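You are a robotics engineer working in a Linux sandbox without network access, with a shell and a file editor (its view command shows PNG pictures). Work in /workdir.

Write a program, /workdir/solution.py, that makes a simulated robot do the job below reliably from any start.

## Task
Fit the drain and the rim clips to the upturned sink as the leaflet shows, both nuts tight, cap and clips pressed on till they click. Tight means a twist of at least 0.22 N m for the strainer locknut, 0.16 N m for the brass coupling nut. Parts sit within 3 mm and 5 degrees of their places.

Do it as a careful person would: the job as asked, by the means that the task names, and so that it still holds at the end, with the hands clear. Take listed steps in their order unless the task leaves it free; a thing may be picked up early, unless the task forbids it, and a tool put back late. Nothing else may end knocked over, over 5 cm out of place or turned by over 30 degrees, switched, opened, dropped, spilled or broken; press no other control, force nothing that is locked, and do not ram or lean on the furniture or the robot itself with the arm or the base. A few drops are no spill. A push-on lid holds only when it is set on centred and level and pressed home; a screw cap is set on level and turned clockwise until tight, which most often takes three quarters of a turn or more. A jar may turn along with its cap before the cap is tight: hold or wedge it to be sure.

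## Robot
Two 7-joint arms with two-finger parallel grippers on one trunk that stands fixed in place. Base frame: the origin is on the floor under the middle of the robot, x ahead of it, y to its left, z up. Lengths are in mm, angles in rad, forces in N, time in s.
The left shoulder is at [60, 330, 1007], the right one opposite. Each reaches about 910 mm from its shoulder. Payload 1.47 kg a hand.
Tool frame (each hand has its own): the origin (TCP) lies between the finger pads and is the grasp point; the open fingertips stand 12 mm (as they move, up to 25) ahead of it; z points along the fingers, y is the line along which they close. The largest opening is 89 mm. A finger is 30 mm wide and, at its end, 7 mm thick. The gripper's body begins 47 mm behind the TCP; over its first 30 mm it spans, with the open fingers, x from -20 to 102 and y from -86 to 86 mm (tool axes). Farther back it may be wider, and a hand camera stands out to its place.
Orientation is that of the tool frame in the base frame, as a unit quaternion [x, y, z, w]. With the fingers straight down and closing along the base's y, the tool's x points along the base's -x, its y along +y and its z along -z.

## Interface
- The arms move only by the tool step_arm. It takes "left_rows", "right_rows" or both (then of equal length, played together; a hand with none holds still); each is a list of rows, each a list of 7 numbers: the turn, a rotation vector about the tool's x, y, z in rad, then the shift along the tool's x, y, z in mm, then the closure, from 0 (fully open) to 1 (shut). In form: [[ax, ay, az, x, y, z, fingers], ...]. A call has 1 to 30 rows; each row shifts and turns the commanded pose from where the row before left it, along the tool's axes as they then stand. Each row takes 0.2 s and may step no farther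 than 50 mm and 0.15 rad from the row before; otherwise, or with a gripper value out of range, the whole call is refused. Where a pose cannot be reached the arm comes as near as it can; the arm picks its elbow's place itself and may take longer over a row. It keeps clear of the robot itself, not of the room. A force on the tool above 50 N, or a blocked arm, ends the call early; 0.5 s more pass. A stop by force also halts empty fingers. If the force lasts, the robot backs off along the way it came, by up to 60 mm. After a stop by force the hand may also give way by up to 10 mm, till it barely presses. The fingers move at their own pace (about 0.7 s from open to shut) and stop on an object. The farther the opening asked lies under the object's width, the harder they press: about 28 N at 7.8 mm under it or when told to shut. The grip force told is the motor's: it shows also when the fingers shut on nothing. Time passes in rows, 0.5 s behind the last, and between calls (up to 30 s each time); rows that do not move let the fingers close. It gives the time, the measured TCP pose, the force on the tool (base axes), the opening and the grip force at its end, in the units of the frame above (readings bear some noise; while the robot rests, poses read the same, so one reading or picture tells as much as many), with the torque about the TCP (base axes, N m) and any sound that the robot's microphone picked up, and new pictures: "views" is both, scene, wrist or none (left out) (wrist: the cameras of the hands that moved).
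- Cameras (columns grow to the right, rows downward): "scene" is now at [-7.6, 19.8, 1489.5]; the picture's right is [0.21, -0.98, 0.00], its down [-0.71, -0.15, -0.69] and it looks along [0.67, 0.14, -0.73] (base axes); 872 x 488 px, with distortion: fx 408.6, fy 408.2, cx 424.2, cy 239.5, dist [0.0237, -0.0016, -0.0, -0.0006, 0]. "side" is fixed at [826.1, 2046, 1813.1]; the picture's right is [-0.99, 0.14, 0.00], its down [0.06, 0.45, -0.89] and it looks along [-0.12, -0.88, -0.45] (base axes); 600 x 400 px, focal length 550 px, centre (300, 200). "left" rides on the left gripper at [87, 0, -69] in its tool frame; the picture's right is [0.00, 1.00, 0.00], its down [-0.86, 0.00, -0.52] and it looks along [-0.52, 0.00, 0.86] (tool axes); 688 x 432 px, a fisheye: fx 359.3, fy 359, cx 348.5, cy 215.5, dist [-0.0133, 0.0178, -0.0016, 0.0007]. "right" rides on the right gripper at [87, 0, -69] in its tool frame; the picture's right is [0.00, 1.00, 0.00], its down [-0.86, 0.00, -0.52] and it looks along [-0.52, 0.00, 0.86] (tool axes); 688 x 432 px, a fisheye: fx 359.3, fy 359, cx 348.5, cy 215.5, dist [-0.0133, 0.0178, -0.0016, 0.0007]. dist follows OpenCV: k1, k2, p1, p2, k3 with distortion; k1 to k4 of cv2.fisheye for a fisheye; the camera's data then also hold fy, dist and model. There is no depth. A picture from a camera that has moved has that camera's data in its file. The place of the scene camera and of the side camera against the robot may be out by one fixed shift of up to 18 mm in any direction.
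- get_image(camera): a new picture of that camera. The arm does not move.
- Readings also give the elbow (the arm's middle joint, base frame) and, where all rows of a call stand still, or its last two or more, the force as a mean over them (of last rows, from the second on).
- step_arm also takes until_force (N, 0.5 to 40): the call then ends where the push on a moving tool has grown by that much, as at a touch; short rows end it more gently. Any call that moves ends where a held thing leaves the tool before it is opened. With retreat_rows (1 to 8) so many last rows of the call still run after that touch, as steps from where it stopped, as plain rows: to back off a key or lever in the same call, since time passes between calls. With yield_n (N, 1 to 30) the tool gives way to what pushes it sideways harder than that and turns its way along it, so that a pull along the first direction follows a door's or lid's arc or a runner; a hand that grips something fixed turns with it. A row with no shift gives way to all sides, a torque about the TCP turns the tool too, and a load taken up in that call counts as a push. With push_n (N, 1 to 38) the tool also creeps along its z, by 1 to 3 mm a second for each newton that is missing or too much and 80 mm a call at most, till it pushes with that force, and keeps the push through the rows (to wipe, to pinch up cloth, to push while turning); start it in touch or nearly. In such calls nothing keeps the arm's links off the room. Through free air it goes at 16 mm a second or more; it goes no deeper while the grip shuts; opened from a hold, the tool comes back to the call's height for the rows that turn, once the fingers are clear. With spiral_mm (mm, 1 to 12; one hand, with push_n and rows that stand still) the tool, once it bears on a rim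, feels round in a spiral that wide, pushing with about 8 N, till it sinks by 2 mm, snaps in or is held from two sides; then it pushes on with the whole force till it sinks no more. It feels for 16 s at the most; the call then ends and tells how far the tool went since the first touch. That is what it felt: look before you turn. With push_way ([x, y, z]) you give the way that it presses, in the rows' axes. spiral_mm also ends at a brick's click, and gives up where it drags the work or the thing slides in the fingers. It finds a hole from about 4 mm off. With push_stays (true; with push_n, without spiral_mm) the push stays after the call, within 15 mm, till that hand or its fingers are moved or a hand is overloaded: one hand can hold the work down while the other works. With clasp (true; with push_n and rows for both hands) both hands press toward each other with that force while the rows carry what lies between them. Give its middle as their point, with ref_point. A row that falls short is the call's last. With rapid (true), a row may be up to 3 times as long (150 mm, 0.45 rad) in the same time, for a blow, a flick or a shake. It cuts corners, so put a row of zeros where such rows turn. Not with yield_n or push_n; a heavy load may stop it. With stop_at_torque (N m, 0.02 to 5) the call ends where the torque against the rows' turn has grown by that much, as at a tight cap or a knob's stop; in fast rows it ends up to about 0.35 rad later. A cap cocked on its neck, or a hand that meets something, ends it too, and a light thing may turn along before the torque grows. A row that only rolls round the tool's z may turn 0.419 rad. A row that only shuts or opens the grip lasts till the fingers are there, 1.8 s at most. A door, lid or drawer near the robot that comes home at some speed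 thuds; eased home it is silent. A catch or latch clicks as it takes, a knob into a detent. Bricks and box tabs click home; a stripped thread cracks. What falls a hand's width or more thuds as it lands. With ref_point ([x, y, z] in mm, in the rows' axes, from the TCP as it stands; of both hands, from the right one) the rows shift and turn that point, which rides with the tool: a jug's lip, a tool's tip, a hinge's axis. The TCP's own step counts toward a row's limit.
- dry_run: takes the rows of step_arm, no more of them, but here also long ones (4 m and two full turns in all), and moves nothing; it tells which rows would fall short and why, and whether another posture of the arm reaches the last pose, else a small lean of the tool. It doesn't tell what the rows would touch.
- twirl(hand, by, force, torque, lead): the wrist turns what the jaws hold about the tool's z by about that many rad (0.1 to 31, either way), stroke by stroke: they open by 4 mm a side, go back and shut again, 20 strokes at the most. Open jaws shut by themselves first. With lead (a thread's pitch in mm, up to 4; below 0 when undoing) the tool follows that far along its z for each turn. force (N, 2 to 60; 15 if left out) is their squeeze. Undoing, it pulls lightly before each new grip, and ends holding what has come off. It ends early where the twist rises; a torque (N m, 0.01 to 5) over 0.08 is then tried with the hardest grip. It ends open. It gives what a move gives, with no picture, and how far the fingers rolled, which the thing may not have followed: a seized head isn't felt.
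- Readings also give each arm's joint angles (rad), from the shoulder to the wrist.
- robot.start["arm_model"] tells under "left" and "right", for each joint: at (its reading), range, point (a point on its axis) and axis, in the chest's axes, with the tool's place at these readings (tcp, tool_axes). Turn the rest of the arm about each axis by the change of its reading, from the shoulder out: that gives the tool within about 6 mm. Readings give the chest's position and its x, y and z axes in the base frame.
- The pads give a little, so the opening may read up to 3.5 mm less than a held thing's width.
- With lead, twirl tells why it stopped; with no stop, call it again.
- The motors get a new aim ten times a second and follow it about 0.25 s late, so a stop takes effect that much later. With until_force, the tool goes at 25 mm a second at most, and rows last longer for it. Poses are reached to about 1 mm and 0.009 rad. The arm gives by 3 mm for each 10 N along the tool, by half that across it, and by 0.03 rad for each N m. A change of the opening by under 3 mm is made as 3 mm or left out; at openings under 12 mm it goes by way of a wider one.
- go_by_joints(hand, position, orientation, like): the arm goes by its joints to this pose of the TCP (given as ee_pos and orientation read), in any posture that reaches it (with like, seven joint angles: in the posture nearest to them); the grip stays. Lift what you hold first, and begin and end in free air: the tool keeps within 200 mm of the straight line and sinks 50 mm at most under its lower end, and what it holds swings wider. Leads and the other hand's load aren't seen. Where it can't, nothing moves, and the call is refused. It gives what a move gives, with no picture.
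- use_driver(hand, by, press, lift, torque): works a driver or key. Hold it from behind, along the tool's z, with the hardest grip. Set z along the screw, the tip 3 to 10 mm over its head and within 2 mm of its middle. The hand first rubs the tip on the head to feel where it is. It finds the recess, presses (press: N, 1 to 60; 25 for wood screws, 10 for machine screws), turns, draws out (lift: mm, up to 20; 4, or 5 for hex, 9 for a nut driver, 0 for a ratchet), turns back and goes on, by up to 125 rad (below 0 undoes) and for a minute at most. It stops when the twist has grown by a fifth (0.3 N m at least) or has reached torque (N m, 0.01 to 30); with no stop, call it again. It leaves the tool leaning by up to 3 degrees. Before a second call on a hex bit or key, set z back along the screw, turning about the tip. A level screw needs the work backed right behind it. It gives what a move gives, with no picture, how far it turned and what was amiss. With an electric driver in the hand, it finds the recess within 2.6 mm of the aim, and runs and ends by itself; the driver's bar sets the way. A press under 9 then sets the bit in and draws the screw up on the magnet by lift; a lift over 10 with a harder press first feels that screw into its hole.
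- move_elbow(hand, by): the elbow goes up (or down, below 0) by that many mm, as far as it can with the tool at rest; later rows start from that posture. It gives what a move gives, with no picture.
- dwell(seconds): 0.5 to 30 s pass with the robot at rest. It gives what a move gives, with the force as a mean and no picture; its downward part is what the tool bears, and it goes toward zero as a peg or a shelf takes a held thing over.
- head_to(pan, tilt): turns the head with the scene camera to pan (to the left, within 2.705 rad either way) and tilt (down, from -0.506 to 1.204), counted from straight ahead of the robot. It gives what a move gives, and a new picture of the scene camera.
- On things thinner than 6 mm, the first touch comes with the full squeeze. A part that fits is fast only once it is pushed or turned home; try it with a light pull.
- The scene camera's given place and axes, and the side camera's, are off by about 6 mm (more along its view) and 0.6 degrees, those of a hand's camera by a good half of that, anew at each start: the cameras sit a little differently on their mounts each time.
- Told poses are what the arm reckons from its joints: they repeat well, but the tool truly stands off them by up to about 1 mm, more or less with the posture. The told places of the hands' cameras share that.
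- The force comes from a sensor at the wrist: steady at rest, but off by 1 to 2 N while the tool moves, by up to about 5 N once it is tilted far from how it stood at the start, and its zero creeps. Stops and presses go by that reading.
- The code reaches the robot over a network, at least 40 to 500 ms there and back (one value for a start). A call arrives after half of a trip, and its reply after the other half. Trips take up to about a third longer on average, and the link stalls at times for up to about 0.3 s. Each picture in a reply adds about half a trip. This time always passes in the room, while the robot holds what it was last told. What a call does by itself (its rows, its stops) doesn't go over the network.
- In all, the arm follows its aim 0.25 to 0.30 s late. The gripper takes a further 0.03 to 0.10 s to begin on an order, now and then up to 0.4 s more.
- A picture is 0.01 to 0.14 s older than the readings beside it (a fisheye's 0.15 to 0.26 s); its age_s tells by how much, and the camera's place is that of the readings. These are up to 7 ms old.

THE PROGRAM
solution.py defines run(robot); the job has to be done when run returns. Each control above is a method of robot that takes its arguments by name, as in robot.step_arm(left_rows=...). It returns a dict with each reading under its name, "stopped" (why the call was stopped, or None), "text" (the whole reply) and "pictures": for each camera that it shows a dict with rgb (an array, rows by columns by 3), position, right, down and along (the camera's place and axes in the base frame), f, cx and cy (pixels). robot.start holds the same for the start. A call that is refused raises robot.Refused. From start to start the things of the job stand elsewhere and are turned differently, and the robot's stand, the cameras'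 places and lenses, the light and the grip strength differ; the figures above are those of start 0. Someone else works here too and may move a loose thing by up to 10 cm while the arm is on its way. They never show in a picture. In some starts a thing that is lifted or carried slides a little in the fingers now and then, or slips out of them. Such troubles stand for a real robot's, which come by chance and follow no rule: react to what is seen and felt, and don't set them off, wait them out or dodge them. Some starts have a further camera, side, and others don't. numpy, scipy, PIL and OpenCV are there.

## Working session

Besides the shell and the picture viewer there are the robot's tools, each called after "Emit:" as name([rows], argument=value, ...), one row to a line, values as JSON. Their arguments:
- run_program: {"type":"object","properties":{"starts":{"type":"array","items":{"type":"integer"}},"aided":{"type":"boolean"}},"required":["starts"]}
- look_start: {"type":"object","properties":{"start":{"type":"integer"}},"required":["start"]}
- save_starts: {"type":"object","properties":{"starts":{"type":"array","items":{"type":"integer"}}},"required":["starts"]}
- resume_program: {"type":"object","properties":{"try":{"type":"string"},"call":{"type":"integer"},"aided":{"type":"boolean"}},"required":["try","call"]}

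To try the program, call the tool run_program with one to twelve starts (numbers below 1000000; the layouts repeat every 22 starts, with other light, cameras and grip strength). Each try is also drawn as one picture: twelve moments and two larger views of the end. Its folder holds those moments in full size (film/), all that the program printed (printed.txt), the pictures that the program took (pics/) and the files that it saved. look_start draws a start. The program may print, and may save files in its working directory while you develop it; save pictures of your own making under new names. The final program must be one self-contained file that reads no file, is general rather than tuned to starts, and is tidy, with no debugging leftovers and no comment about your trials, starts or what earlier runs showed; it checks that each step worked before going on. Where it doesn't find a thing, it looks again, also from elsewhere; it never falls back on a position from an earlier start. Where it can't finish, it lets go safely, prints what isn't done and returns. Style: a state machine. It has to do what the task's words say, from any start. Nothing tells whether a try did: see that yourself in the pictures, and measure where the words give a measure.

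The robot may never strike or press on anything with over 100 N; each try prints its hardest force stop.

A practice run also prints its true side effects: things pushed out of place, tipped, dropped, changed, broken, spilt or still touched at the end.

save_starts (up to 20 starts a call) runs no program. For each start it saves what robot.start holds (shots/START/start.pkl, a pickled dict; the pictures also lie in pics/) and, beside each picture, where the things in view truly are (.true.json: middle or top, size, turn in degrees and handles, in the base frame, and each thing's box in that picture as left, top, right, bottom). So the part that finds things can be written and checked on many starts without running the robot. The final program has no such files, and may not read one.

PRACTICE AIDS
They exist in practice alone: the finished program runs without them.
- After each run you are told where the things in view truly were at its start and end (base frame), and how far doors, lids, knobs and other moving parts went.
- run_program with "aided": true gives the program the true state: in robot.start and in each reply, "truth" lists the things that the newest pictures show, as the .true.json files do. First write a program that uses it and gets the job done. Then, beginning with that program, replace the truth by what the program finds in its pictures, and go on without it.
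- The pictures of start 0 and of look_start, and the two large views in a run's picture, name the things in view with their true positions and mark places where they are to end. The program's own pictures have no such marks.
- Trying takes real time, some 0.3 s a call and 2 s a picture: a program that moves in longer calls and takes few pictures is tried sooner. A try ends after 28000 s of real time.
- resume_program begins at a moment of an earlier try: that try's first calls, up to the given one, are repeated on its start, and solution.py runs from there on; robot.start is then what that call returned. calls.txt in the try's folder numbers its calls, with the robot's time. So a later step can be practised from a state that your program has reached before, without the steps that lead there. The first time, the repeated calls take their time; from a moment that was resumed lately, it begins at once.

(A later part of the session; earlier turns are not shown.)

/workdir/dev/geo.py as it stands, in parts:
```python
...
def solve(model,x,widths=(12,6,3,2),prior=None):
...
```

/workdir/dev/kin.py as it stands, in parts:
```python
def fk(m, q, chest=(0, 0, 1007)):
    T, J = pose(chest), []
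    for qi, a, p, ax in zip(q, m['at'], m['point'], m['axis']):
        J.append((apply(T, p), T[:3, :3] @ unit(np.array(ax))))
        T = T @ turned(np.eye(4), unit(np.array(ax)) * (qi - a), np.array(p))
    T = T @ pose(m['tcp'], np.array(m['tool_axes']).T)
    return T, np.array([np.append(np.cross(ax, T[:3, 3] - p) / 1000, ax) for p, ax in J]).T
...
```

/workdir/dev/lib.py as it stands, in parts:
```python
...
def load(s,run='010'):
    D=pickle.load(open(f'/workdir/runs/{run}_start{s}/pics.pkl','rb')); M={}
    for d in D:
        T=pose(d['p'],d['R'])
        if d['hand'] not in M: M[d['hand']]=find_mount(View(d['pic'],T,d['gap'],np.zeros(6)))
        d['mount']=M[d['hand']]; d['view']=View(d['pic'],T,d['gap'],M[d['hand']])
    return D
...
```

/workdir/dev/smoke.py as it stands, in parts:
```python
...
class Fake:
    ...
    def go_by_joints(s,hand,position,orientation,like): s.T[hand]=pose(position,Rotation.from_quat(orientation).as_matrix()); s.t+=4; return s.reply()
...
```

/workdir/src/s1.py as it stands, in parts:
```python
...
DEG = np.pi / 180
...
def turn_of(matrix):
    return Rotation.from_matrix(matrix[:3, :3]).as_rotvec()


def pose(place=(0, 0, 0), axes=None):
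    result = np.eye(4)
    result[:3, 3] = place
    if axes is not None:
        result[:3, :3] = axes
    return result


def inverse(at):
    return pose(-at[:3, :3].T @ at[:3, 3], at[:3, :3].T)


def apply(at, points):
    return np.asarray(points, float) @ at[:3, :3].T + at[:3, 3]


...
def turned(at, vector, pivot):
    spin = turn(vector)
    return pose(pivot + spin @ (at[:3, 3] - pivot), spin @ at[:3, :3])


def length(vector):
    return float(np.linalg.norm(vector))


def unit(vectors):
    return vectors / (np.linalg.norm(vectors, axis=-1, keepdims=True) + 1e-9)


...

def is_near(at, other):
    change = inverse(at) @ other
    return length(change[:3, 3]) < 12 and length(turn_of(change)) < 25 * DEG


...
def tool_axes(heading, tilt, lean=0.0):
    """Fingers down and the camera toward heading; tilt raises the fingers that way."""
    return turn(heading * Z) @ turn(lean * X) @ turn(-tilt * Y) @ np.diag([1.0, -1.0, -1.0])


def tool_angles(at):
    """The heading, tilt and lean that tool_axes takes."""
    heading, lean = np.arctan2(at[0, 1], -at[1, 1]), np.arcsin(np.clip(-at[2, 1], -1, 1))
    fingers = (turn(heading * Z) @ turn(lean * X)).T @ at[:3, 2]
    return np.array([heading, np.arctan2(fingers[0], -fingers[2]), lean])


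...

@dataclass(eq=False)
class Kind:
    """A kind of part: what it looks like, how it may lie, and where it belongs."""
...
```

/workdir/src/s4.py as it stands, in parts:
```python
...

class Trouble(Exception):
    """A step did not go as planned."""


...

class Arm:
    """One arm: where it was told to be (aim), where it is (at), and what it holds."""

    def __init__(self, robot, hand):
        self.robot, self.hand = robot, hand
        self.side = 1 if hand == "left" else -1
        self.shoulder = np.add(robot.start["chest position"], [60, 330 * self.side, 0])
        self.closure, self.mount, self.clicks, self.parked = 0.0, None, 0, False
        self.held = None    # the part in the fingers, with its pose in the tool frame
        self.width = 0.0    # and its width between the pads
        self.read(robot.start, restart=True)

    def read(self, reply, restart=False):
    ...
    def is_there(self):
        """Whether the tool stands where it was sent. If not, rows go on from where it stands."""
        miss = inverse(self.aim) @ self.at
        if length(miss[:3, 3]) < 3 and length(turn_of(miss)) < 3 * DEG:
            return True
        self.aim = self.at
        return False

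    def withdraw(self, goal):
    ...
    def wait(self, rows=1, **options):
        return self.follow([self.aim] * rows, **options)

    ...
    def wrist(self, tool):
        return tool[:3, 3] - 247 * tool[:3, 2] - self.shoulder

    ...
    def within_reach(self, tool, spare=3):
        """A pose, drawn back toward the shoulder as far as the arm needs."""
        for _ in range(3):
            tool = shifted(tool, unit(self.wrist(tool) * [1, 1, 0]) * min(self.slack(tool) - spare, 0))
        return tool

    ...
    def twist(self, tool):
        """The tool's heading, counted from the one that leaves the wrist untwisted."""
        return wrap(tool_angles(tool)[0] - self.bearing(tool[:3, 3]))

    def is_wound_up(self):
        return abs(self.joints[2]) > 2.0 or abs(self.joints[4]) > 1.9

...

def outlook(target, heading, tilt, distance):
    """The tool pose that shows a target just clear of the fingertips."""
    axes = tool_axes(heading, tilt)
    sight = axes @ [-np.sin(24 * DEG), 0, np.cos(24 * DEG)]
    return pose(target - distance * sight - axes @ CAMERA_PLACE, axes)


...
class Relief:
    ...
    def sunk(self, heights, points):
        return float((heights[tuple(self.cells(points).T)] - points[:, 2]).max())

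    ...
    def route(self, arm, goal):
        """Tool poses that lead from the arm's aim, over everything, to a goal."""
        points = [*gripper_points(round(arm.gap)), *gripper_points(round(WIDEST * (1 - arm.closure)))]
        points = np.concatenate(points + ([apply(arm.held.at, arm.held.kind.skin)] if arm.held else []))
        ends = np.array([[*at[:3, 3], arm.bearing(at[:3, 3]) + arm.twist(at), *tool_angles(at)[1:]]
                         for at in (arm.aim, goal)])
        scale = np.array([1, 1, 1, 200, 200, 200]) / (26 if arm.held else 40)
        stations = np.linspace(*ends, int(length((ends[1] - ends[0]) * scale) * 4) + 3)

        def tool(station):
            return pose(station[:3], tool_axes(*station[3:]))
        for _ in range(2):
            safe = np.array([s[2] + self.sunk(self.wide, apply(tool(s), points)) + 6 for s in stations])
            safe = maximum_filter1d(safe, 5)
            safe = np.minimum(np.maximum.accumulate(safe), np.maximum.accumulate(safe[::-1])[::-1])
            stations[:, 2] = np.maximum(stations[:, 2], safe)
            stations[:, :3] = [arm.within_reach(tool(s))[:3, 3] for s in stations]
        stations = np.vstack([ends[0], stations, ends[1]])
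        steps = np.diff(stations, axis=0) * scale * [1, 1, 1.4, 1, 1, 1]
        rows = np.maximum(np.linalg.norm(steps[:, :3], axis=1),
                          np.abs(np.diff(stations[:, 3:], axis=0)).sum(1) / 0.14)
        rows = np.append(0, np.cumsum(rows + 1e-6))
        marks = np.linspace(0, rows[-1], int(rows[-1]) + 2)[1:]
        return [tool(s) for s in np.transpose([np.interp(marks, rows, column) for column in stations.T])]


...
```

```bash
cd /workdir; for f in kin hooks smoke lib; do echo "#### $f"; cat dev/$f.py; done; cat dev/mk.sh; cat dev/e15.py | head -60
```

```text
#### kin

def fk(m, q, chest=(0, 0, 1007)):
    T, J = pose(chest), []
    for qi, a, p, ax in zip(q, m['at'], m['point'], m['axis']):
        J.append((apply(T, p), T[:3, :3] @ unit(np.array(ax))))
        T = T @ turned(np.eye(4), unit(np.array(ax)) * (qi - a), np.array(p))
    T = T @ pose(m['tcp'], np.array(m['tool_axes']).T)
    return T, np.array([np.append(np.cross(ax, T[:3, 3] - p) / 1000, ax) for p, ax in J]).T
def ik(m, goal, q, free=np.ones(7), n=60):
    q = np.array(q, float)
    for _ in range(n):
        T, J = fk(m, q); J = J * free
        e = np.append((goal - T)[:3, 3] / 1000, turn_of(goal @ inverse(T)))
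        if length(e) < 1e-5: break
        d = J.T @ np.linalg.solve(J @ J.T + 1e-4 * np.eye(6), e); q += d * min(1, 0.3 / length(d))
    return q, length(e)
#### hooks


# ================= development hooks
import pickle as _pk, time as _tm, traceback as _tb
np.set_printoptions(precision=1, suppress=True, linewidth=220)
_LOOKS, _JOB, STOP_AT, TIME_CAP = [], [], -1, 1700
_NAMES = {'gasket': GASKET, 'fiber': FIBRE, 'locknut': LOCKNUT, 'washer': WASHER, 'chrome': TAILPIECE, 'brass': BRASS_NUT, 'cap': CAP, 'clip': CLIP}
def _kind(o):
    return next((v for k, v in _NAMES.items() if k in o['name']), None)
def _ang(T): return '%d/%d/%d' % tuple(np.round(tool_angles(T) / DEG))
def _err(part):
    t = [o for o in (_LOOKS[-1]['truth'] or []) if _kind(o) is part.kind] if _LOOKS else []
    if not t: return ''
    o = min(t, key=lambda o: length(o['centre'] - part.middle))
    return 'err %s tilt %s' % (part.middle - o['centre'], o.get('tilt'))
def _say(part): return 'None' if part is None else '%s %s sl %.0f sc %.2f %s' % (part.kind.name, part.middle, slant(part.at) / DEG, part.score, _err(part))
def _wrap(owner, name, after):
    old = getattr(owner, name)
    def new(*a, **k):
        r = old(*a, **k); after(r, *a, **k); return r
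    new.__name__ = name; setattr(owner, name, new)
def _looked(view, arm):
    J = _JOB[0]
    _LOOKS.append(dict(n=len(_LOOKS), hand=arm.hand, tool=view.tool, gap=view.gap, mount=arm.mount, state=J.state_name, time=arm.reply['time_s'],
        pic={**view.picture, 'rgb': cv2.imencode('.jpg', view.picture['rgb'], [cv2.IMWRITE_JPEG_QUALITY, 97])[1]}, truth=arm.reply.get('truth'),
        sink=J.scene.sink, board=J.scene.board, fitted=[(p.kind.name, p.at) for p in J.scene.fitted], loose=[(p.kind.name, p.at) for p in J.scene.loose],
        held=arm.held and arm.held.at, kind=J.step.kind.name, home=J.step.home, part=J.part and J.part.at))
    print('   look', len(_LOOKS) - 1, arm.hand[0], arm.at[:3, 3], _ang(arm.at), 'q', arm.joints[[2, 4, 5, 6]])
_wrap(Arm, 'look', _looked)
_wrap(Scene, 'study', lambda r, *a: print('   study', _say(r)))
_wrap(Scene, 'on_place', lambda r, *a: print('   on_place', _say(r)))
_wrap(Scene, 'survey', lambda r, s, *a: print('   survey', '; '.join('%s %s %.2f' % (p.kind.name[:6], p.middle[:2], p.score) for p in s.loose)))
_wrap(Scene, 'sight', lambda r, s, *a: print('   sight', r, s.sink[:3, 3], '%.1f' % (turn_of(s.sink)[2] / DEG), [o['centre'] for o in (_LOOKS[-1]['truth'] or []) if 'bar sink' in o['name']]))
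_wrap(Arm, 'feel', lambda r, a, *b: print('   feel left %.1f' % r, a.at[:3, 3], 'f', a.force, 'part' if a.held else '', apply(a.at, a.held.at[:3, 3]) - [0, 0, 752] if a.held else ''))
_wrap(Arm, 'shut', lambda r, a, w: print('   shut', w, a.gap, *(((a.at - a.aim)[:3, 3], a.joints[[2, 4, 5, 6]]) if _JOB[0].state_name == 'wind_nut' else ())))
_wrap(Job, 'unwind', lambda r, j, a, b: print('   unwind', a.hand, a.at[:3, 3], a.joints))
_wrap(Arm, 'push', lambda r, a, f, w: print('   push', f, unit(w) * 10, a.at[:3, 3], 'f', a.force, 'gap', a.gap, 'clicks', a.clicks))
_wrap(Arm, 'press', lambda r, a, f, d: print('   press', f, '%.1f' % d, r, a.at[:3, 3], 'clicks', a.clicks))
_old_fih = find_in_hand
def find_in_hand(view, kind, expected):
    r = _old_fih(view, kind, expected)
    if r is not None:
        ch = inverse(view.tool) @ r.at @ inverse(expected) @ view.tool
        print('   in hand', _say(r), 'slid', (r.middle - apply(expected, kind.middle)) @ view.tool[:3, :3], turn_of(ch) / DEG)
    return r
_old_there = Arm.is_there
def _there(a):
    miss = (a.at - a.aim)[:3, 3]; r = _old_there(a)
    if not r: print('   not there', miss, a.joints)
    return r
Arm.is_there = _there
_old_read = Arm.read
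def _read(self, reply, restart=False):
    heard = [l for l in reply['text'].splitlines() if not l.startswith(('left_', 'right_', 'chest', 'head', 'time_s', 'right j', 'left j', 'stopped', 'stops so far', 'Stops so far')) or l.startswith('heard')]
    st = reply.get('stopped')
    if heard or (st and 'as much as was asked' not in st): print('   >', reply['time_s'], str(heard or '')[:200], (st or '')[:150])
    _old_read(self, reply, restart)
Arm.read = _read
def _run(self):
    _JOB.append(self); state = self.first if hasattr(self, 'first') else self.locate
    try:
        while state:
            self.state_name = state.__name__
            print('%.0f %s' % (max(a.reply['time_s'] for a in self.arms.values()), state.__name__),
                  *((self.arm.hand, _ang(self.part.at @ self.hold.grip.tool), 'w', self.hold.grip.width, 'c %.1f' % self.hold.cost, 'stage' if self.staging is not None else '') if state == self.approach else ()))
            try:
                state = self.watched(state())
                if len(self.steps) <= STOP_AT or max(a.reply['time_s'] for a in self.arms.values()) > TIME_CAP: break
            except (Trouble, self.robot.Refused) as trouble:
                print('!!', end=' '); state = self.after(trouble, state)
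    except Exception:
        print(_tb.format_exc()[-900:])
    finally:
        _pk.dump(_LOOKS, open('looks.pkl', 'wb'))
        print('\n' + ' ' * 1500 + '\nEND', max(a.reply['time_s'] for a in self.arms.values()), 'left:', [s.kind.name for s in self.steps])
Job.run = _run
#### smoke
exec(open('/workdir/dev/lib.py').read())
class Fake:
    class Refused(Exception): pass
    def __init__(s,n):
        s.start=pickle.load(open(f'/workdir/shots/{n}/start.pkl','rb')); s.t=0; s.calls=0; s.minslack=1e9
        s.T={h:pose(s.start[h+'_ee_pos'],Rotation.from_quat(s.start[h+'_orientation']).as_matrix()) for h in('left','right')}; s.g={h:88.8 for h in s.T}; s.n=0
    def reply(s,stopped=None,text=''):
        s.calls+=1; r={'stopped':stopped,'text':text,'time_s':s.t}
        for h,T in s.T.items():
            r.update({h+'_ee_pos':T[:3,3],h+'_orientation':Rotation.from_matrix(T[:3,:3]).as_quat(),h+'_contact_force':[0,0,0],h+'_joint angles':[0]*7,h+'_finger_gap':s.g[h]})
        return r
    def go_by_joints(s,hand,position,orientation,like): s.T[hand]=pose(position,Rotation.from_quat(orientation).as_matrix()); s.t+=4; return s.reply()
    def twirl(s,hand,**k): s.t+=100; s.T[hand]=shifted(s.T[hand],-Z*0); return s.reply('torque')
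    def step_arm(s,left_rows=None,right_rows=None,ref_point=(0,0,0),rapid=False,**k):
        h='left' if left_rows else 'right'; rows=left_rows or right_rows; assert 1<=len(rows)<=30; import json; json.dumps([rows,k,list(ref_point)]); a=J.arms[h]
        for r in rows:
            st=pose(np.add(r[3:6],ref_point),turn(r[:3]))@pose(-np.array(ref_point,float)); m=3 if rapid else 1
            assert length(st[:3,3])<=50*m and length(r[:3])<=0.15*m,(r,J.name); s.T[h]=s.T[h]@st; s.t+=0.2
            sl=a.slack(s.T[h])
            if sl<0: print('   slack %.0f'%sl,J.name,J.step.kind.name if J.steps else '')
            if J.name in('carry','search','approach','set_down','finish','plan') and J.scene.loose:
                pass
        s.t+=0.65; g=88.8*(1-rows[-1][6]); s.g[h]=g if not s.width or g>s.width else s.width
        if 'stop_at_torque' in k: s.n+=1; return s.reply('torque' if s.n>8 or J.name=='wind_locknut' else None)
        return s.reply(text='heard: snap' if 'push_n' in k and J.name=='press_home' else '')
    width=0
for n in eval(sys.argv[1]):
    TS=truth_scene(n); F=Fake(n); J=Job(F); t0=time.time()
    Arm.look=lambda s: (s.wait(),type('V',(),{'tool':s.at}))[1]
    find_sink=lambda v: TS.sink
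    def survey(s,view,kinds,sites,tipped):
        for p in TS.loose:
            if p.kind in kinds and min(np.linalg.norm(sites[:,:2]-p.middle[:2],axis=1))<30 and p not in s.loose and not getattr(p,'seen',0): s.loose.append(p); p.seen=1
    Scene.survey=survey; Scene.study=lambda s,v,p:p; Scene.sight=lambda *a:True
    Scene.on_place=lambda s,v,k,h:Part(k,shifted(s.sink@h,Z*(0 if J.step.fast or k in(WASHER,FIBRE) else 3)))
    find_in_hand=lambda v,k,e:Part(k,e)
    if not hasattr(Arm,'oshut'): Arm.oshut=Arm.shut; Arm.olet=Arm.let_go; Arm.ofeel=Arm.feel
    def shut(s,w): F.width=w; s.oshut(w)
    def let(s,g): F.width=0; s.olet(g)
    def feel(s,goal,force=4):
        return s.ofeel(goal,force)
    Arm.shut,Arm.let_go,Arm.feel=shut,let,feel; Arm.press=lambda s,f,d:-Z
    state=J.locate; log=[]
    while state:
        J.name=state.__name__; log.append('%s %.0f'%(J.name,F.t))
        try: state=state()
        except Trouble as e: state=J.after(e,state)
    if len(sys.argv)>2: print(', '.join(log))
    print(n,'sim %.0f calls %d cpu %.0f'%(F.t,F.calls,time.time()-t0),flush=True)
#### lib
import pickle,glob,time,sys
for n in sorted(glob.glob('/workdir/src/s[0-9].py')): exec(compile(open(n).read(),n,'exec'))
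from PIL import Image
np.set_printoptions(precision=2, suppress=True, linewidth=200)
_m={}
def load(s,run='010'):
    D=pickle.load(open(f'/workdir/runs/{run}_start{s}/pics.pkl','rb')); M={}
    for d in D:
        T=pose(d['p'],d['R'])
        if d['hand'] not in M: M[d['hand']]=find_mount(View(d['pic'],T,d['gap'],np.zeros(6)))
        d['mount']=M[d['hand']]; d['view']=View(d['pic'],T,d['gap'],M[d['hand']])
    return D
NAMES={'gasket':GASKET,'fiber':FIBRE,'locknut':LOCKNUT,'washer':WASHER,'chrome':TAILPIECE,'brass':BRASS_NUT,'cap':CAP,'clip':CLIP}
def kind_of(o):
    for k,v in NAMES.items():
        if k in o['name']: return v
def draw(view,items,at=None,half=60,k=3,others=(),text=''):
    c=view.project(np.asarray(at,float)); x0,y0=int(c[0]-half),int(c[1]-half)
    M=np.array([[k,0,-k*x0+(k-1)/2],[0,k,-k*y0+(k-1)/2]],float); n=int(2*half*k)
    im=cv2.warpAffine(view.picture['rgb'],M,(n,n),flags=cv2.INTER_CUBIC); im=(255*(im/255.)**0.8).astype(np.uint8)
    for (sh,T),col in zip(items,[(0,255,0),(255,0,255),(0,255,255),(255,255,0)]*9):
        P,_=view.outline(sh,T,list(others)+[i for i in items if i[1] is not T])
        for u in (view.project(P)-[x0,y0])*k+(k-1)/2: cv2.circle(im,tuple(np.round(u*16).astype(int)),14,col,-1,cv2.LINE_AA,4)
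    im=im[::-1,::-1].copy(); cv2.putText(im,text,(3,12),0,0.42,(255,255,0),1); return im
def tile(ims,cols,out='/tmp/a.png'):
    h=max(i.shape[0] for i in ims); w=max(i.shape[1] for i in ims)
    W=np.zeros((h*((len(ims)+cols-1)//cols),w*cols,3),np.uint8)
    for k,i in enumerate(ims): W[(k//cols)*h:(k//cols)*h+i.shape[0],(k%cols)*w:(k%cols)*w+i.shape[1]]=i
    Image.fromarray(W).save(out)
STARTS=(0,1,2,3,4,5,7,8,13,15,18,21)
def cy_of(D):
    return [o for o in D[0]['rep']['truth'] if 'bar sink' in o['name']][0]['centre'][1]
class FakeRobot:
    start=pickle.load(open('/workdir/shots/0/start.pkl','rb'))
def truth_things(s):
    import json
    T={}
    for f in glob.glob(f'/workdir/shots/{s}/pics/*.true.json'):
        j=json.load(open(f)); j=j['things'] if isinstance(j,dict) else j
        for o in j: T[o['name'],tuple(o['centre'])]=o
    return list(T.values())
def truth_scene(s):
    T=truth_things(s)
    cy=([o['centre'][1] for o in T if 'board' in o['name'] or 'bar sink' in o['name']]+[o['centre'][1]-215 for o in T if kind_of(o) in(GASKET,LOCKNUT)]+[o['centre'][1]-307 for o in T if kind_of(o) in(FIBRE,WASHER)])[0]
    S=Scene(pose([710,cy,752]))
    for k,c in((GASKET,(590,215)),(FIBRE,(590,307)),(LOCKNUT,(685,215)),(WASHER,(685,307)),(CAP,(590,-215)),(BRASS_NUT,(590,-307)),(TAILPIECE,(685,-215))):
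        if not any(kind_of(o) is k for o in T): S.loose.append(Part(k,S.settled(k,np.array([c[0],c[1]+cy,760.]),np.eye(3))))
    for o in T:
        k=kind_of(o)
        if not k: continue
        c=np.array(o['centre'],float); ax=np.eye(3)
        if k is CLIP:
            ax=turn(Z*o['yaw']*DEG)@turn(Y*np.pi/2)@turn(Z*np.pi/2) if o['tilt']>45 else np.eye(3)
            if o['tilt']>45 and c[2]<757: ax=turn(old_slope(S,k,c))@ax
        S.loose.append(Part(k,S.settled(k,c,ax)))
    return S
def looks(run):
    L=pickle.load(open(f'/workdir/runs/{run}/looks.pkl','rb'))
    for d in L:
        d['pic']['rgb']=cv2.imdecode(d['pic']['rgb'],1)
        d['view']=View(d['pic'],d['tool'],d['gap'],d['mount'])
        if abs(d['home'][1,3])==134: d['home']=shifted(d['home'],Y*np.sign(d['home'][1,3]))
    return L
KINDS={k.name:k for k in DRAIN_PARTS+[CLIP]}
def scene_of(d):
    S=Scene(d['board']); S.sink=d['sink']; S.fitted=[Part(KINDS[n],a) for n,a in d['fitted']]; S.loose=[Part(KINDS[n],a) for n,a in d['loose']]; return S
def old_slope(self, kind, place):
    around = circle(kind.radius, 0, 3)[:, :3]
    rise = self.ground(place + around)[1] @ around * 2 / (around ** 2).sum()
    return unit(np.cross(rise, Z)) * np.arctan(min(0.85 * length(rise), 0.6))
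#!/bin/sh
cd /workdir; cat src/s[0-9].py "$@" > solution.py; python3 -m py_compile solution.py && wc -l solution.py

def run(robot):
    import pickle
    np.set_printoptions(precision=2)
    J = Job(robot); _JOB.append(J); J.state_name = 'x'; arm = J.arms['right']; m = robot.start['arm_model']['right']; log = []
    def P(p, h, t): return pose(p, tool_axes(h * DEG, t * DEG))
    def swing(goal, q3):
        b = np.arctan2(*arm.wrist(goal)[1::-1])
        like, e = ik(m, goal, [b - q3 * 0.8, 0.5, q3, 1.8, 0, 0.7 - tool_angles(goal)[1], 0], np.array([1, 1, 0, 1, 1, 1, 1]))
        t = arm.reply['time_s']
        try:
            arm.read(robot.go_by_joints(hand='right', position=goal[:3, 3].tolist(), like=like.tolist(), orientation=Rotation.from_matrix(goal[:3, :3]).as_quat().tolist()), True)
        except robot.Refused as r: print('refused', str(r)[:200])
        print('S', like, '%.4f' % e, '->', arm.joints, 't %.1f' % (arm.reply['time_s'] - t), (arm.at - goal)[:3, 3])
        log.append(('swing', goal, arm.joints, arm.at))
    def rows(goal, n=4):
        a = arm.aim; way, spin = (goal - a)[:3, 3], turn_of(goal @ inverse(a))
        for k in range(1, n + 1):
            arm.move(pose(a[:3, 3] + way * k / n, turn(spin * k / n) @ a[:3, :3]), 30); log.append(('rows', arm.aim, arm.joints, arm.at))
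        print('R', goal[:3, 3], arm.joints, (arm.at - goal)[:3, 3])
    J.arms['left'].swing_to(J.parking(J.arms['left']))
    for q3 in (0, 1.0, -1.0):
        swing(P([510, -300, 1022], 4, 30), q3)
        rows(P([615, -140, 1025], 0, 31)); rows(P([556, -147, 1025], 23, 60)); rows(P([556, -147, 900], 23, 60), 2); rows(P([556, -147, 1025], 23, 60), 2)
        rows(P([680, 110, 1040], 35, 60)); rows(P([510, -300, 1022], 4, 30))
    swing(P([556, -147, 1088], 23, 60), 0); swing(P([556, -147, 1088], 23, 60), 1.0); swing(P([556, -147, 1088], 23, 60), 1.0); swing(P([680, 110, 1088], 35, 60), 0.5)
    swing(P([650, -100, 1040], 90, 60), 0.5); swing(P([650, -250, 1040], -120, 0), 0.5)
    pickle.dump((m, log), open('ik.pkl', 'wb'))
```

```bash
cd /workdir; cat > /tmp/t.py <<'E'
exec(open('/workdir/dev/lib.py').read()); exec(open('/workdir/dev/kin.py').read())
for n in sorted(glob.glob('shots/*/start.pkl'))[:30:4]:
    s=pickle.load(open(n,'rb')); print(n, s['chest position'], np.ravel(s['chest axes']))
for h in('left','right'):
    m=s['arm_model'][h]; print(h, m.keys(), np.array(m['range']).T)
    T,J=fk(m,np.zeros(7)); print(T); print(J[3:])
    for q in ([0,0.5,0,1.8,0,0.7,0],[0.3,0.5,0,1.8,0,0.7,0],[0,0.5,0.3,1.8,0,0.7,0],[0,0.5,0,1.8,0.3,0.7,0],[0,0.5,0,1.8,0,0.7,0.3]):
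        T,_=fk(m,q); print(q,T[:3,3],tool_angles(T)/DEG)
t=time.time()
for _ in range(100): fk(m,np.zeros(7))
print((time.time()-t)*10,'ms')
E
python3 /tmp/t.py; grep -n "not there\|unwind" runs/020_start{46,52,54,56}/printed.txt | awk -F: '{c[$1]++; if (c[$1]<=8) print}' | cut -c1-200
```

```text
shots/0/start.pkl [-0.1, 0.1, 1007.0] [1. 0. 0. 0. 1. 0. 0. 0. 1.]
shots/12/start.pkl [0.0, -0.1, 1006.8] [ 1. -0.  0.  0.  1.  0.  0.  0.  1.]
shots/16/start.pkl [0.0, -0.1, 1007.0] [ 1. -0.  0.  0.  1.  0.  0.  0.  1.]
shots/2/start.pkl [0.1, 0.0, 1006.7] [ 1. -0.  0.  0.  1.  0.  0.  0.  1.]
shots/4/start.pkl [0.1, 0.1, 1007.0] [ 1. -0.  0.  0.  1.  0.  0.  0.  1.]
shots/8/start.pkl [0.2, -0.1, 1007.0] [ 1. -0.  0.  0.  1.  0.  0.  0.  1.]
left dict_keys(['at', 'range', 'point', 'axis', 'slides', 'tcp', 'tool_axes']) [[-3.05 -2.02 -3.05 -0.05 -3.05 -1.66 -3.05]
 [ 3.05  2.06  3.05  3.16  3.05  3.11  3.05]]
[[  -1.     -0.      0.    -41.01]
 [   0.     -1.     -0.    330.07]
 [   0.     -0.      1.   1889.2 ]
 [   0.      0.      0.      1.  ]]
[[ 0. -0. -0. -0. -0. -0. -0.]
 [ 0.  1. -0.  1. -0.  1.  0.]
 [-1.  0. -1. -0. -1.  0. -1.]]
[0, 0.5, 0, 1.8, 0, 0.7, 0] [663.57 330.08 834.93] [ 0.    8.11 -0.  ]
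[0.3, 0.5, 0, 1.8, 0, 0.7, 0] [636.63 151.71 834.93] [-17.19   8.11  -0.  ]
[0, 0.5, 0.3, 1.8, 0, 0.7, 0] [639.59 149.17 848.05] [-15.19   9.2   -8.15]
[0, 0.5, 0, 1.8, 0.3, 0.7, 0] [666.56 300.27 838.28] [ 11.65   6.81 -12.73]
[0, 0.5, 0, 1.8, 0, 0.7, 0.3] [663.56 330.07 834.93] [17.03  7.75 -2.39]
right dict_keys(['at', 'range', 'point', 'axis', 'slides', 'tcp', 'tool_axes']) [[-3.05 -2.02 -3.05 -0.05 -3.05 -1.66 -3.05]
 [ 3.05  2.06  3.05  3.16  3.05  3.11  3.05]]
[[  -1.      0.      0.    -40.96]
 [  -0.     -1.     -0.   -330.2 ]
 [   0.     -0.      1.   1889.11]
 [   0.      0.      0.      1.  ]]
[[ 0. -0.  0. -0.  0. -0.  0.]
 [ 0.  1.  0.  1. -0.  1. -0.]
 [ 1.  0.  1.  0.  1.  0.  1.]]
[0, 0.5, 0, 1.8, 0, 0.7, 0] [ 663.61 -330.1   834.99] [-0.    8.11 -0.  ]
[0.3, 0.5, 0, 1.8, 0, 0.7, 0] [ 636.68 -151.71  834.99] [17.19  8.11 -0.  ]
[0, 0.5, 0.3, 1.8, 0, 0.7, 0] [ 639.65 -149.18  848.07] [15.19  9.2   8.14]
[0, 0.5, 0, 1.8, 0.3, 0.7, 0] [ 666.58 -300.31  838.31] [-11.65   6.81  12.73]
[0, 0.5, 0, 1.8, 0, 0.7, 0.3] [ 663.59 -330.09  834.99] [-17.03   7.76   2.39]
0.45816659927368164 ms
runs/020_start46/printed.txt:134:   not there [-4.4  0.4 -0.7] [-0.   0.6 -0.1  1.6  0.1  0.8  0.1]
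runs/020_start46/printed.txt:135:   unwind left [ 679.3  435.8 1011.8] [-0.1  0.5 -0.   1.3  0.   1.2  0.1]
runs/020_start46/printed.txt:166:   unwind right [ 734.8 -170.5 1020.3] [ 0.   0.3  0.2  2.  -0.1 -0.3 -0. ]
runs/020_start46/printed.txt:211:   unwind right [ 575.7 -169.2 1087.7] [ 1.5 -0.7 -1.2  2.3  0.2  0.3 -1. ]
runs/020_start46/printed.txt:226:   not there [-54.2 -38.5  10.2] [ 3.1 -1.1 -1.6  1.5  1.1 -0.9 -2. ]
runs/020_start46/printed.txt:228:   not there [-54.3 -38.5  10.1] [ 3.1 -1.1 -1.6  1.5  1.1 -0.9 -2. ]
runs/020_start46/printed.txt:230:   not there [ 12.5   7.8 -64.3] [ 3.1 -1.1 -1.6  1.5  1.2 -0.9 -2. ]
runs/020_start46/printed.txt:231:   unwind right [ 645.4   84.8 1023.7] [ 3.1 -1.1 -1.6  1.5  1.2 -0.9 -2. ]
runs/020_start52/printed.txt:134:   not there [-5.1 -1.6 -0.3] [-0.   0.5 -0.1  1.7  0.1  0.8 -0.1]
runs/020_start52/printed.txt:135:   unwind left [ 679.1  386.5 1011.8] [-0.1  0.4 -0.   1.4  0.   1.2 -0.1]
runs/020_start52/printed.txt:165:   unwind right [ 702.9 -184.  1020.8] [ 0.1  0.2  0.1  2.2 -0.  -0.3  0. ]
runs/020_start52/printed.txt:213:   not there [ 1.3 -0.7  3. ] [ 2.5  0.6 -2.6  2.3  0.4  0.8 -0.3]
runs/020_start52/printed.txt:214:   unwind right [ 512.  -350.8 1091. ] [ 2.5  0.6 -2.6  2.3  0.4  0.8 -0.3]
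runs/020_start52/printed.txt:215:   unwind left [ 675.2   92.8 1088.1] [ 0.8  0.1 -0.3  2.1  0.6 -0.1 -0.5]
runs/020_start52/printed.txt:223:   not there [0.1 0.  4. ] [ 1.4  1.6 -1.6  1.3  0.6  1.1  1.2]
runs/020_start52/printed.txt:234:   not there [-0.3 -0.1  3.4] [ 1.4  1.6 -1.6  1.3  0.6  1.1  1.2]
runs/020_start54/printed.txt:132:   not there [-4.3 -0.1 -0.5] [-0.   0.5 -0.1  1.7  0.1  0.8 -0.1]
runs/020_start54/printed.txt:133:   unwind left [ 679.6  387.3 1011.4] [-0.1  0.4  0.   1.4  0.   1.2 -0.1]
runs/020_start54/printed.txt:163:   unwind right [ 648.2 -142.9 1020.9] [ 0.9  0.1 -0.6  2.3  0.1 -0.3  0. ]
runs/020_start54/printed.txt:211:   not there [ 2.4 -0.4  3.7] [ 1.  -0.7 -0.9  2.4 -0.9  0.8  0.6]
runs/020_start54/printed.txt:212:   unwind right [ 510.3 -349.1 1087.6] [-0.  -0.5  0.   2.3  0.   0.7 -0. ]
runs/020_start54/printed.txt:213:   unwind left [ 674.9   92.6 1088.3] [ 0.8  0.1 -0.3  2.1  0.6 -0.1 -0.5]
runs/020_start54/printed.txt:220:   not there [-0.3 -1.   3.1] [ 1.4  1.6 -1.6  1.3  0.6  1.1  1.2]
runs/020_start54/printed.txt:232:   not there [-1.  -1.5  3.6] [ 1.4  1.6 -1.6  1.3  0.6  1.1  1.3]
runs/020_start56/printed.txt:177:   not there [-4.1 -1.2  0.3] [ 0.   0.5 -0.1  1.7  0.1  0.8 -0.1]
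runs/020_start56/printed.txt:178:   unwind left [ 680.7  387.3 1011.3] [-0.1  0.4  0.   1.4  0.   1.2 -0.1]
runs/020_start56/printed.txt:208:   unwind right [ 716.8 -185.9 1020.9] [ 0.1  0.3  0.1  2.1  0.2 -0.3 -0.1]
runs/020_start56/printed.txt:257:   unwind right [ 569.6 -224.2 1087.7] [ 1.2 -0.6 -0.9  2.5  0.3  0.1 -0.9]
runs/020_start56/printed.txt:272:   not there [-23.3 -18.7   3.5] [ 3.1 -1.1 -1.6  1.4  1.2 -0.9 -2.1]
runs/020_start56/printed.txt:274:   not there [-23.5 -18.4   3.8] [ 3.1 -1.1 -1.6  1.4  1.2 -0.9 -2.1]
runs/020_start56/printed.txt:276:   not there [ 14.9   6.2 -47.3] [ 3.1 -1.  -1.6  1.4  1.3 -0.9 -2.1]
runs/020_start56/printed.txt:277:   unwind right [ 667.4   49.8 1040.7] [ 3.1 -1.  -1.6  1.4  1.3 -0.9 -2.1]
```

```bash
cd /workdir; cp -r src /tmp/src_020; python3 - <<'E'
import re
p='src/s4.py'; s=open(p).read()
s=s.replace('''class Arm:
    """One arm: where it was told to be (aim), where it is (at), and what it holds."""
''','''class Chain:
    """An arm's joints. Rows turn them as little as they can, so its postures can be foreseen."""

    def __init__(self, model, chest):
        self.links = list(zip(model["at"], np.array(model["point"]), unit(np.array(model["axis"]))))
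        self.chest, self.tool = chest, pose(model["tcp"], np.transpose(model["tool_axes"]))
        self.low, self.high = np.transpose(model["range"])

    def forward(self, joints):
        """The tool's pose, and how it moves with each joint, in m and rad."""
        at, hinges = self.chest, []
        for angle, (zero, point, axis) in zip(joints, self.links):
            hinges.append((apply(at, point), at[:3, :3] @ axis))
            at = at @ turned(np.eye(4), (angle - zero) * axis, point)
        at, (points, axes) = at @ self.tool, np.swapaxes(hinges, 0, 1)
        return at, np.hstack([np.cross(axes, at[:3, 3] - points) / 1000, axes]).T

    def reach(self, joints, goal):
        """The posture nearest to a given one that reaches a pose, and how near a joint is then to its end."""
        for _ in range(30):
            at, slopes = self.forward(joints)
            miss = np.append((goal - at)[:3, 3] / 1000, turn_of(goal @ inverse(at)))
            step = slopes.T @ np.linalg.solve(slopes @ slopes.T + 1e-4 * np.eye(6), miss)
            joints = joints + step / max(1, length(step) / 0.3)
            if length(miss) < 0.008:
                return joints, np.delete(np.minimum(joints - self.low, self.high - joints), ELBOW).min()
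        return joints, -np.inf


class Arm:
    """One arm: where it was told to be (aim), where it is (at), and what it holds."""
''')
s=s.replace('''class Trouble(Exception):''','''ELBOW = 3    # the joint that is at its end only where a pose is out of reach
AMPLE = 0.5    # a joint this far from its end is as good as free


class Trouble(Exception):''')
s=s.replace('''        self.shoulder = np.add(robot.start["chest position"], [60, 330 * self.side, 0])
''','''        chest = pose(robot.start["chest position"], np.transpose(robot.start["chest axes"]))
        self.chain = Chain(robot.start["arm_model"][hand], chest)
        self.shoulder = apply(chest, [60, 330 * self.side, 0])
''')
s=s.replace('''        """Whether the tool stands where it was sent. If not, rows go on from where it stands."""
        miss = inverse(self.aim) @ self.at
        if length(miss[:3, 3]) < 3 and length(turn_of(miss)) < 3 * DEG:
            return True
        self.aim = self.at
        return False
''','''        """Whether the tool comes to rest where it was sent. If not, rows go on from where it stands."""
        goal = self.aim
        if not is_near(goal, self.at, 3, 3):
            self.wait(2)
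        if not is_near(goal, self.at, 3.5, 3):
            self.aim = self.at
            return False
        return True
''')
i=s.index('    def is_wound_up(self):'); j=s.index('def outlook(')
s=s[:i]+'''    def course(self, start, goal, pace):
        """Stations from one tool pose to another, about pace mm apart, the wrist turning the way it can."""
        ends = np.array([[*at[:3, 3], self.bearing(at[:3, 3]) + self.twist(at), *tool_angles(at)[1:]]
                         for at in (start, goal)])
        return np.linspace(*ends, int(length((ends[1] - ends[0]) * [1, 1, 1, 200, 200, 200]) / pace) + 2)

    def leeway(self, joints, poses):
        """How near a joint comes to its end, from a posture on, as the tool goes through some poses."""
        least = AMPLE
        for start, goal in zip(poses, poses[1:]):
            for station in self.course(start, goal, 45)[1:]:
                joints, leeway = self.chain.reach(joints, self.within_reach(tool_at(station), 8))
                least = min(least, leeway)
        return least

    def postures(self, poses, least=-np.inf):
        """Postures at the first of some poses that lead through the rest with a leeway, best first."""
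        bearing, found = np.arctan2(*self.wrist(poses[0])[1::-1]), []
        _, tilt, _ = tool_angles(poses[0])
        for upper, lower in product((0, 0.5, -0.5, 1, -1), (0, 1.2, -1.2)):
            joints, leeway = self.chain.reach(np.array(
                [-self.side * bearing - 0.8 * upper, 0.5, upper, 1.8, lower, 0.7 - tilt,
                 self.side * self.twist(poses[0])]), poses[0])
            if leeway > least and (leeway := min(leeway, self.leeway(joints, poses))) > least:
                found.append((leeway - 0.05 * (abs(joints[2]) + abs(joints[4])), joints))
        return [joints for _, joints in sorted(found, key=lambda entry: -entry[0])]

    def swing_to(self, goal, postures):
        """Goes by the joints to a pose in free air, in the first posture that the robot accepts."""
        for joints in postures[:5]:
            try:
                self.read(self.robot.go_by_joints(
                    hand=self.hand, position=goal[:3, 3].tolist(), like=joints.tolist(),
                    orientation=Rotation.from_matrix(goal[:3, :3]).as_quat().tolist()))
            except self.robot.Refused:
                continue
            if self.stopped:
                raise Trouble(self.stopped)
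            self.aim, self.parked = goal, False
            return True
        return False


def tool_at(station):
    """The pose for a station: a place, a heading, a tilt and a lean."""
    return pose(station[:3], tool_axes(*station[3:]))


'''+s[j:]
old=s[s.index('        ends = np.array([[*at[:3, 3], arm.bearing'):s.index('@dataclass\nclass Grip')]
new='''        pace = 26 if arm.held else 40
        ends = arm.course(arm.aim, goal, pace / 4)
        stations = ends.copy()
        for _ in range(2):
            safe = np.array([s[2] + self.sunk(self.wide, apply(tool_at(s), points)) + 6 for s in stations])
            safe = maximum_filter1d(safe, 5)
            safe = np.minimum(np.maximum.accumulate(safe), np.maximum.accumulate(safe[::-1])[::-1])
            stations[:, 2] = np.maximum(stations[:, 2], safe)
            stations[:, :3] = [arm.within_reach(tool_at(s))[:3, 3] for s in stations]
        stations = np.vstack([ends[0], stations, ends[-1]])
        steps = np.diff(stations, axis=0)
        rows = np.maximum(np.linalg.norm(steps[:, :3] * [1, 1, 1.4], axis=1) / pace,
                          np.abs(steps[:, 3:]).sum(1) / 0.14)
        rows = np.append(0, np.cumsum(rows + 1e-6))
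        marks = np.linspace(0, rows[-1], int(rows[-1]) + 2)[1:]
        return [tool_at(s) for s in np.transpose([np.interp(marks, rows, column) for column in stations.T])]


'''
s=s.replace(old,new)
open(p,'w').write(s)

p='src/s1.py'; s=open(p).read()
s=s.replace('''def is_near(at, other):
    change = inverse(at) @ other
    return length(change[:3, 3]) < 12 and length(turn_of(change)) < 25 * DEG''','''def is_near(at, other, distance=12, degrees=25):
    change = inverse(at) @ other
    return length(change[:3, 3]) < distance and length(turn_of(change)) < degrees * DEG''')
open(p,'w').write(s)
E
grep -n "stopped" runs/021_start0/printed.txt | head; sed -n 1,30p runs/021_start0/printed.txt | cut -c1-200; grep -h "go_by_joints" -A0 runs/020_start44/calls.txt | head -5 | cut -c1-300
```

```text
S [ 0.07 -0.43  0.    2.51  0.    0.54 -0.01] 0.0000 -> [ 0.07 -0.43 -0.    2.51  0.01  0.55 -0.02] t 7.7 [-0.2 -0.4 -0.1]
R [ 615. -140. 1025.] [ 0.05  0.04  0.33  2.02 -0.36  0.61  0.62] [0.8 0.2 0. ]
R [ 556. -147. 1025.] [ 0.04 -0.15  0.17  2.61 -0.45 -0.4   0.35] [0.1 0.3 0.5]
R [ 556. -147.  900.] [ 0.04  0.28  0.29  2.66 -0.03 -0.82 -0.08] [ 0.6 -0.2  0. ]
R [ 556. -147. 1025.] [ 0.02 -0.15  0.19  2.61 -0.45 -0.4   0.36] [ 0.7 -0.6  0.1]
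R [ 680.  110. 1040.] [ 0.72  0.51 -0.05  1.68  0.44 -0.1  -0.39] [ 1.2 -0.1  0.4]
R [ 510. -300. 1022.] [ 0.91 -0.6  -0.76  2.46 -0.71  0.7   0.52] [-0.3  0.8  0. ]
S [-1.22 -0.97  1.    2.41  1.15  1.06 -0.8 ] 0.0000 -> [-1.16 -0.92  0.98  2.42  1.1   1.   -0.78] t 4.2 [-0.5 -0.1 -0.1]
R [ 615. -140. 1025.] [-1.43 -0.97  1.4   1.95  1.11  0.98 -0.32] [-0.1  0.6 -0.5]
R [ 556. -147. 1025.] [-0.98 -0.85  1.24  2.44  2.02  0.63 -1.45] [0.5 0.  0.3]
R [ 556. -147.  900.] [-1.2  -0.96  1.6   2.5   2.5   0.74 -1.74] [ 0.7 -0.5  0.5]
R [ 556. -147. 1025.] [-0.97 -0.84  1.24  2.44  2.02  0.62 -1.46] [0.4 0.  0.7]
R [ 680.  110. 1040.] [-1.59 -1.04  1.78  1.54  1.87  0.59 -1.02] [1.  0.3 1.3]
R [ 510. -300. 1022.] [-1.16 -0.91  0.98  2.42  1.09  0.99 -0.77] [ 0.  -0.6  0.2]
S [ 1.34 -0.97 -1.    2.41 -1.14  1.05  0.79] 0.0000 -> [ 1.29 -0.91 -0.98  2.42 -1.09  0.99  0.76] t 3.8 [0.  0.5 0.3]
R [ 615. -140. 1025.] [ 2.14 -0.43 -1.59  1.97 -0.93  0.84  0.97] [-0.9 -0.4 -0.9]
R [ 556. -147. 1025.] [ 1.55 -0.57 -1.25  2.37 -2.08  0.25  1.59] [-0.3 -0.1 -0.3]
R [ 556. -147.  900.] [ 1.9  -0.84 -1.65  2.45 -2.6   0.54  1.84] [-0.7 -0.7 -0.6]
R [ 556. -147. 1025.] [ 1.54 -0.56 -1.25  2.37 -2.08  0.24  1.6 ] [-1.   0.2 -0.3]
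R [ 680.  110. 1040.] [ 2.88 -0.89 -1.96  1.54 -1.77  0.46  1.09] [-1.3 -0.1 -1.7]
R [ 510. -300. 1022.] [ 1.28 -0.9  -0.98  2.42 -1.07  0.98  0.75] [-1.  -0.8 -0.1]
S [ 0.1  -0.2   0.    2.23 -1.87 -0.27  1.72] 0.0000 -> [ 0.05 -0.2   0.04  2.25 -1.78 -0.29  1.64] t 2.5 [-0.2 -0.3  0.6]
S [-1.1  -0.44  1.    2.27 -1.49 -0.65  1.56] 0.0000 -> [-1.03 -0.4   0.95  2.28 -1.5  -0.6   1.54] t 2.3 [ 0.1  0.  -0.3]
S [-1.1  -0.44  1.    2.27 -1.49 -0.65  1.56] 0.0000 -> [-1.03 -0.4   0.95  2.28 -1.5  -0.6   1.54] t 1.1 [0.1 0.  0. ]
S [ 0.48  0.83  0.5   0.7   2.5  -0.64 -2.83] 0.0000 -> [ 0.42  0.84  0.68  0.74  2.29 -0.67 -2.72] t 6.6 [-0.3  0.2  0.2]
S [-0.08  1.14  0.5   0.47 -2.58 -1.44  1.67] 0.0541 -> [-0.86  1.06  1.46  1.61 -0.07  0.92 -1.29] t 4.0 [ 0.  -0.3 -0.2]
S [-0.22  0.47  0.5   1.26 -0.22  1.47  2.35] 0.0000 -> [-0.22  0.47  0.5   1.26 -0.22  1.46  2.36] t 5.2 [-0.4 -0.4 -0.3]
1 3.1 s go_by_joints
2 6.5 s go_by_joints
--
128 305.4 s go_by_joints
--
```

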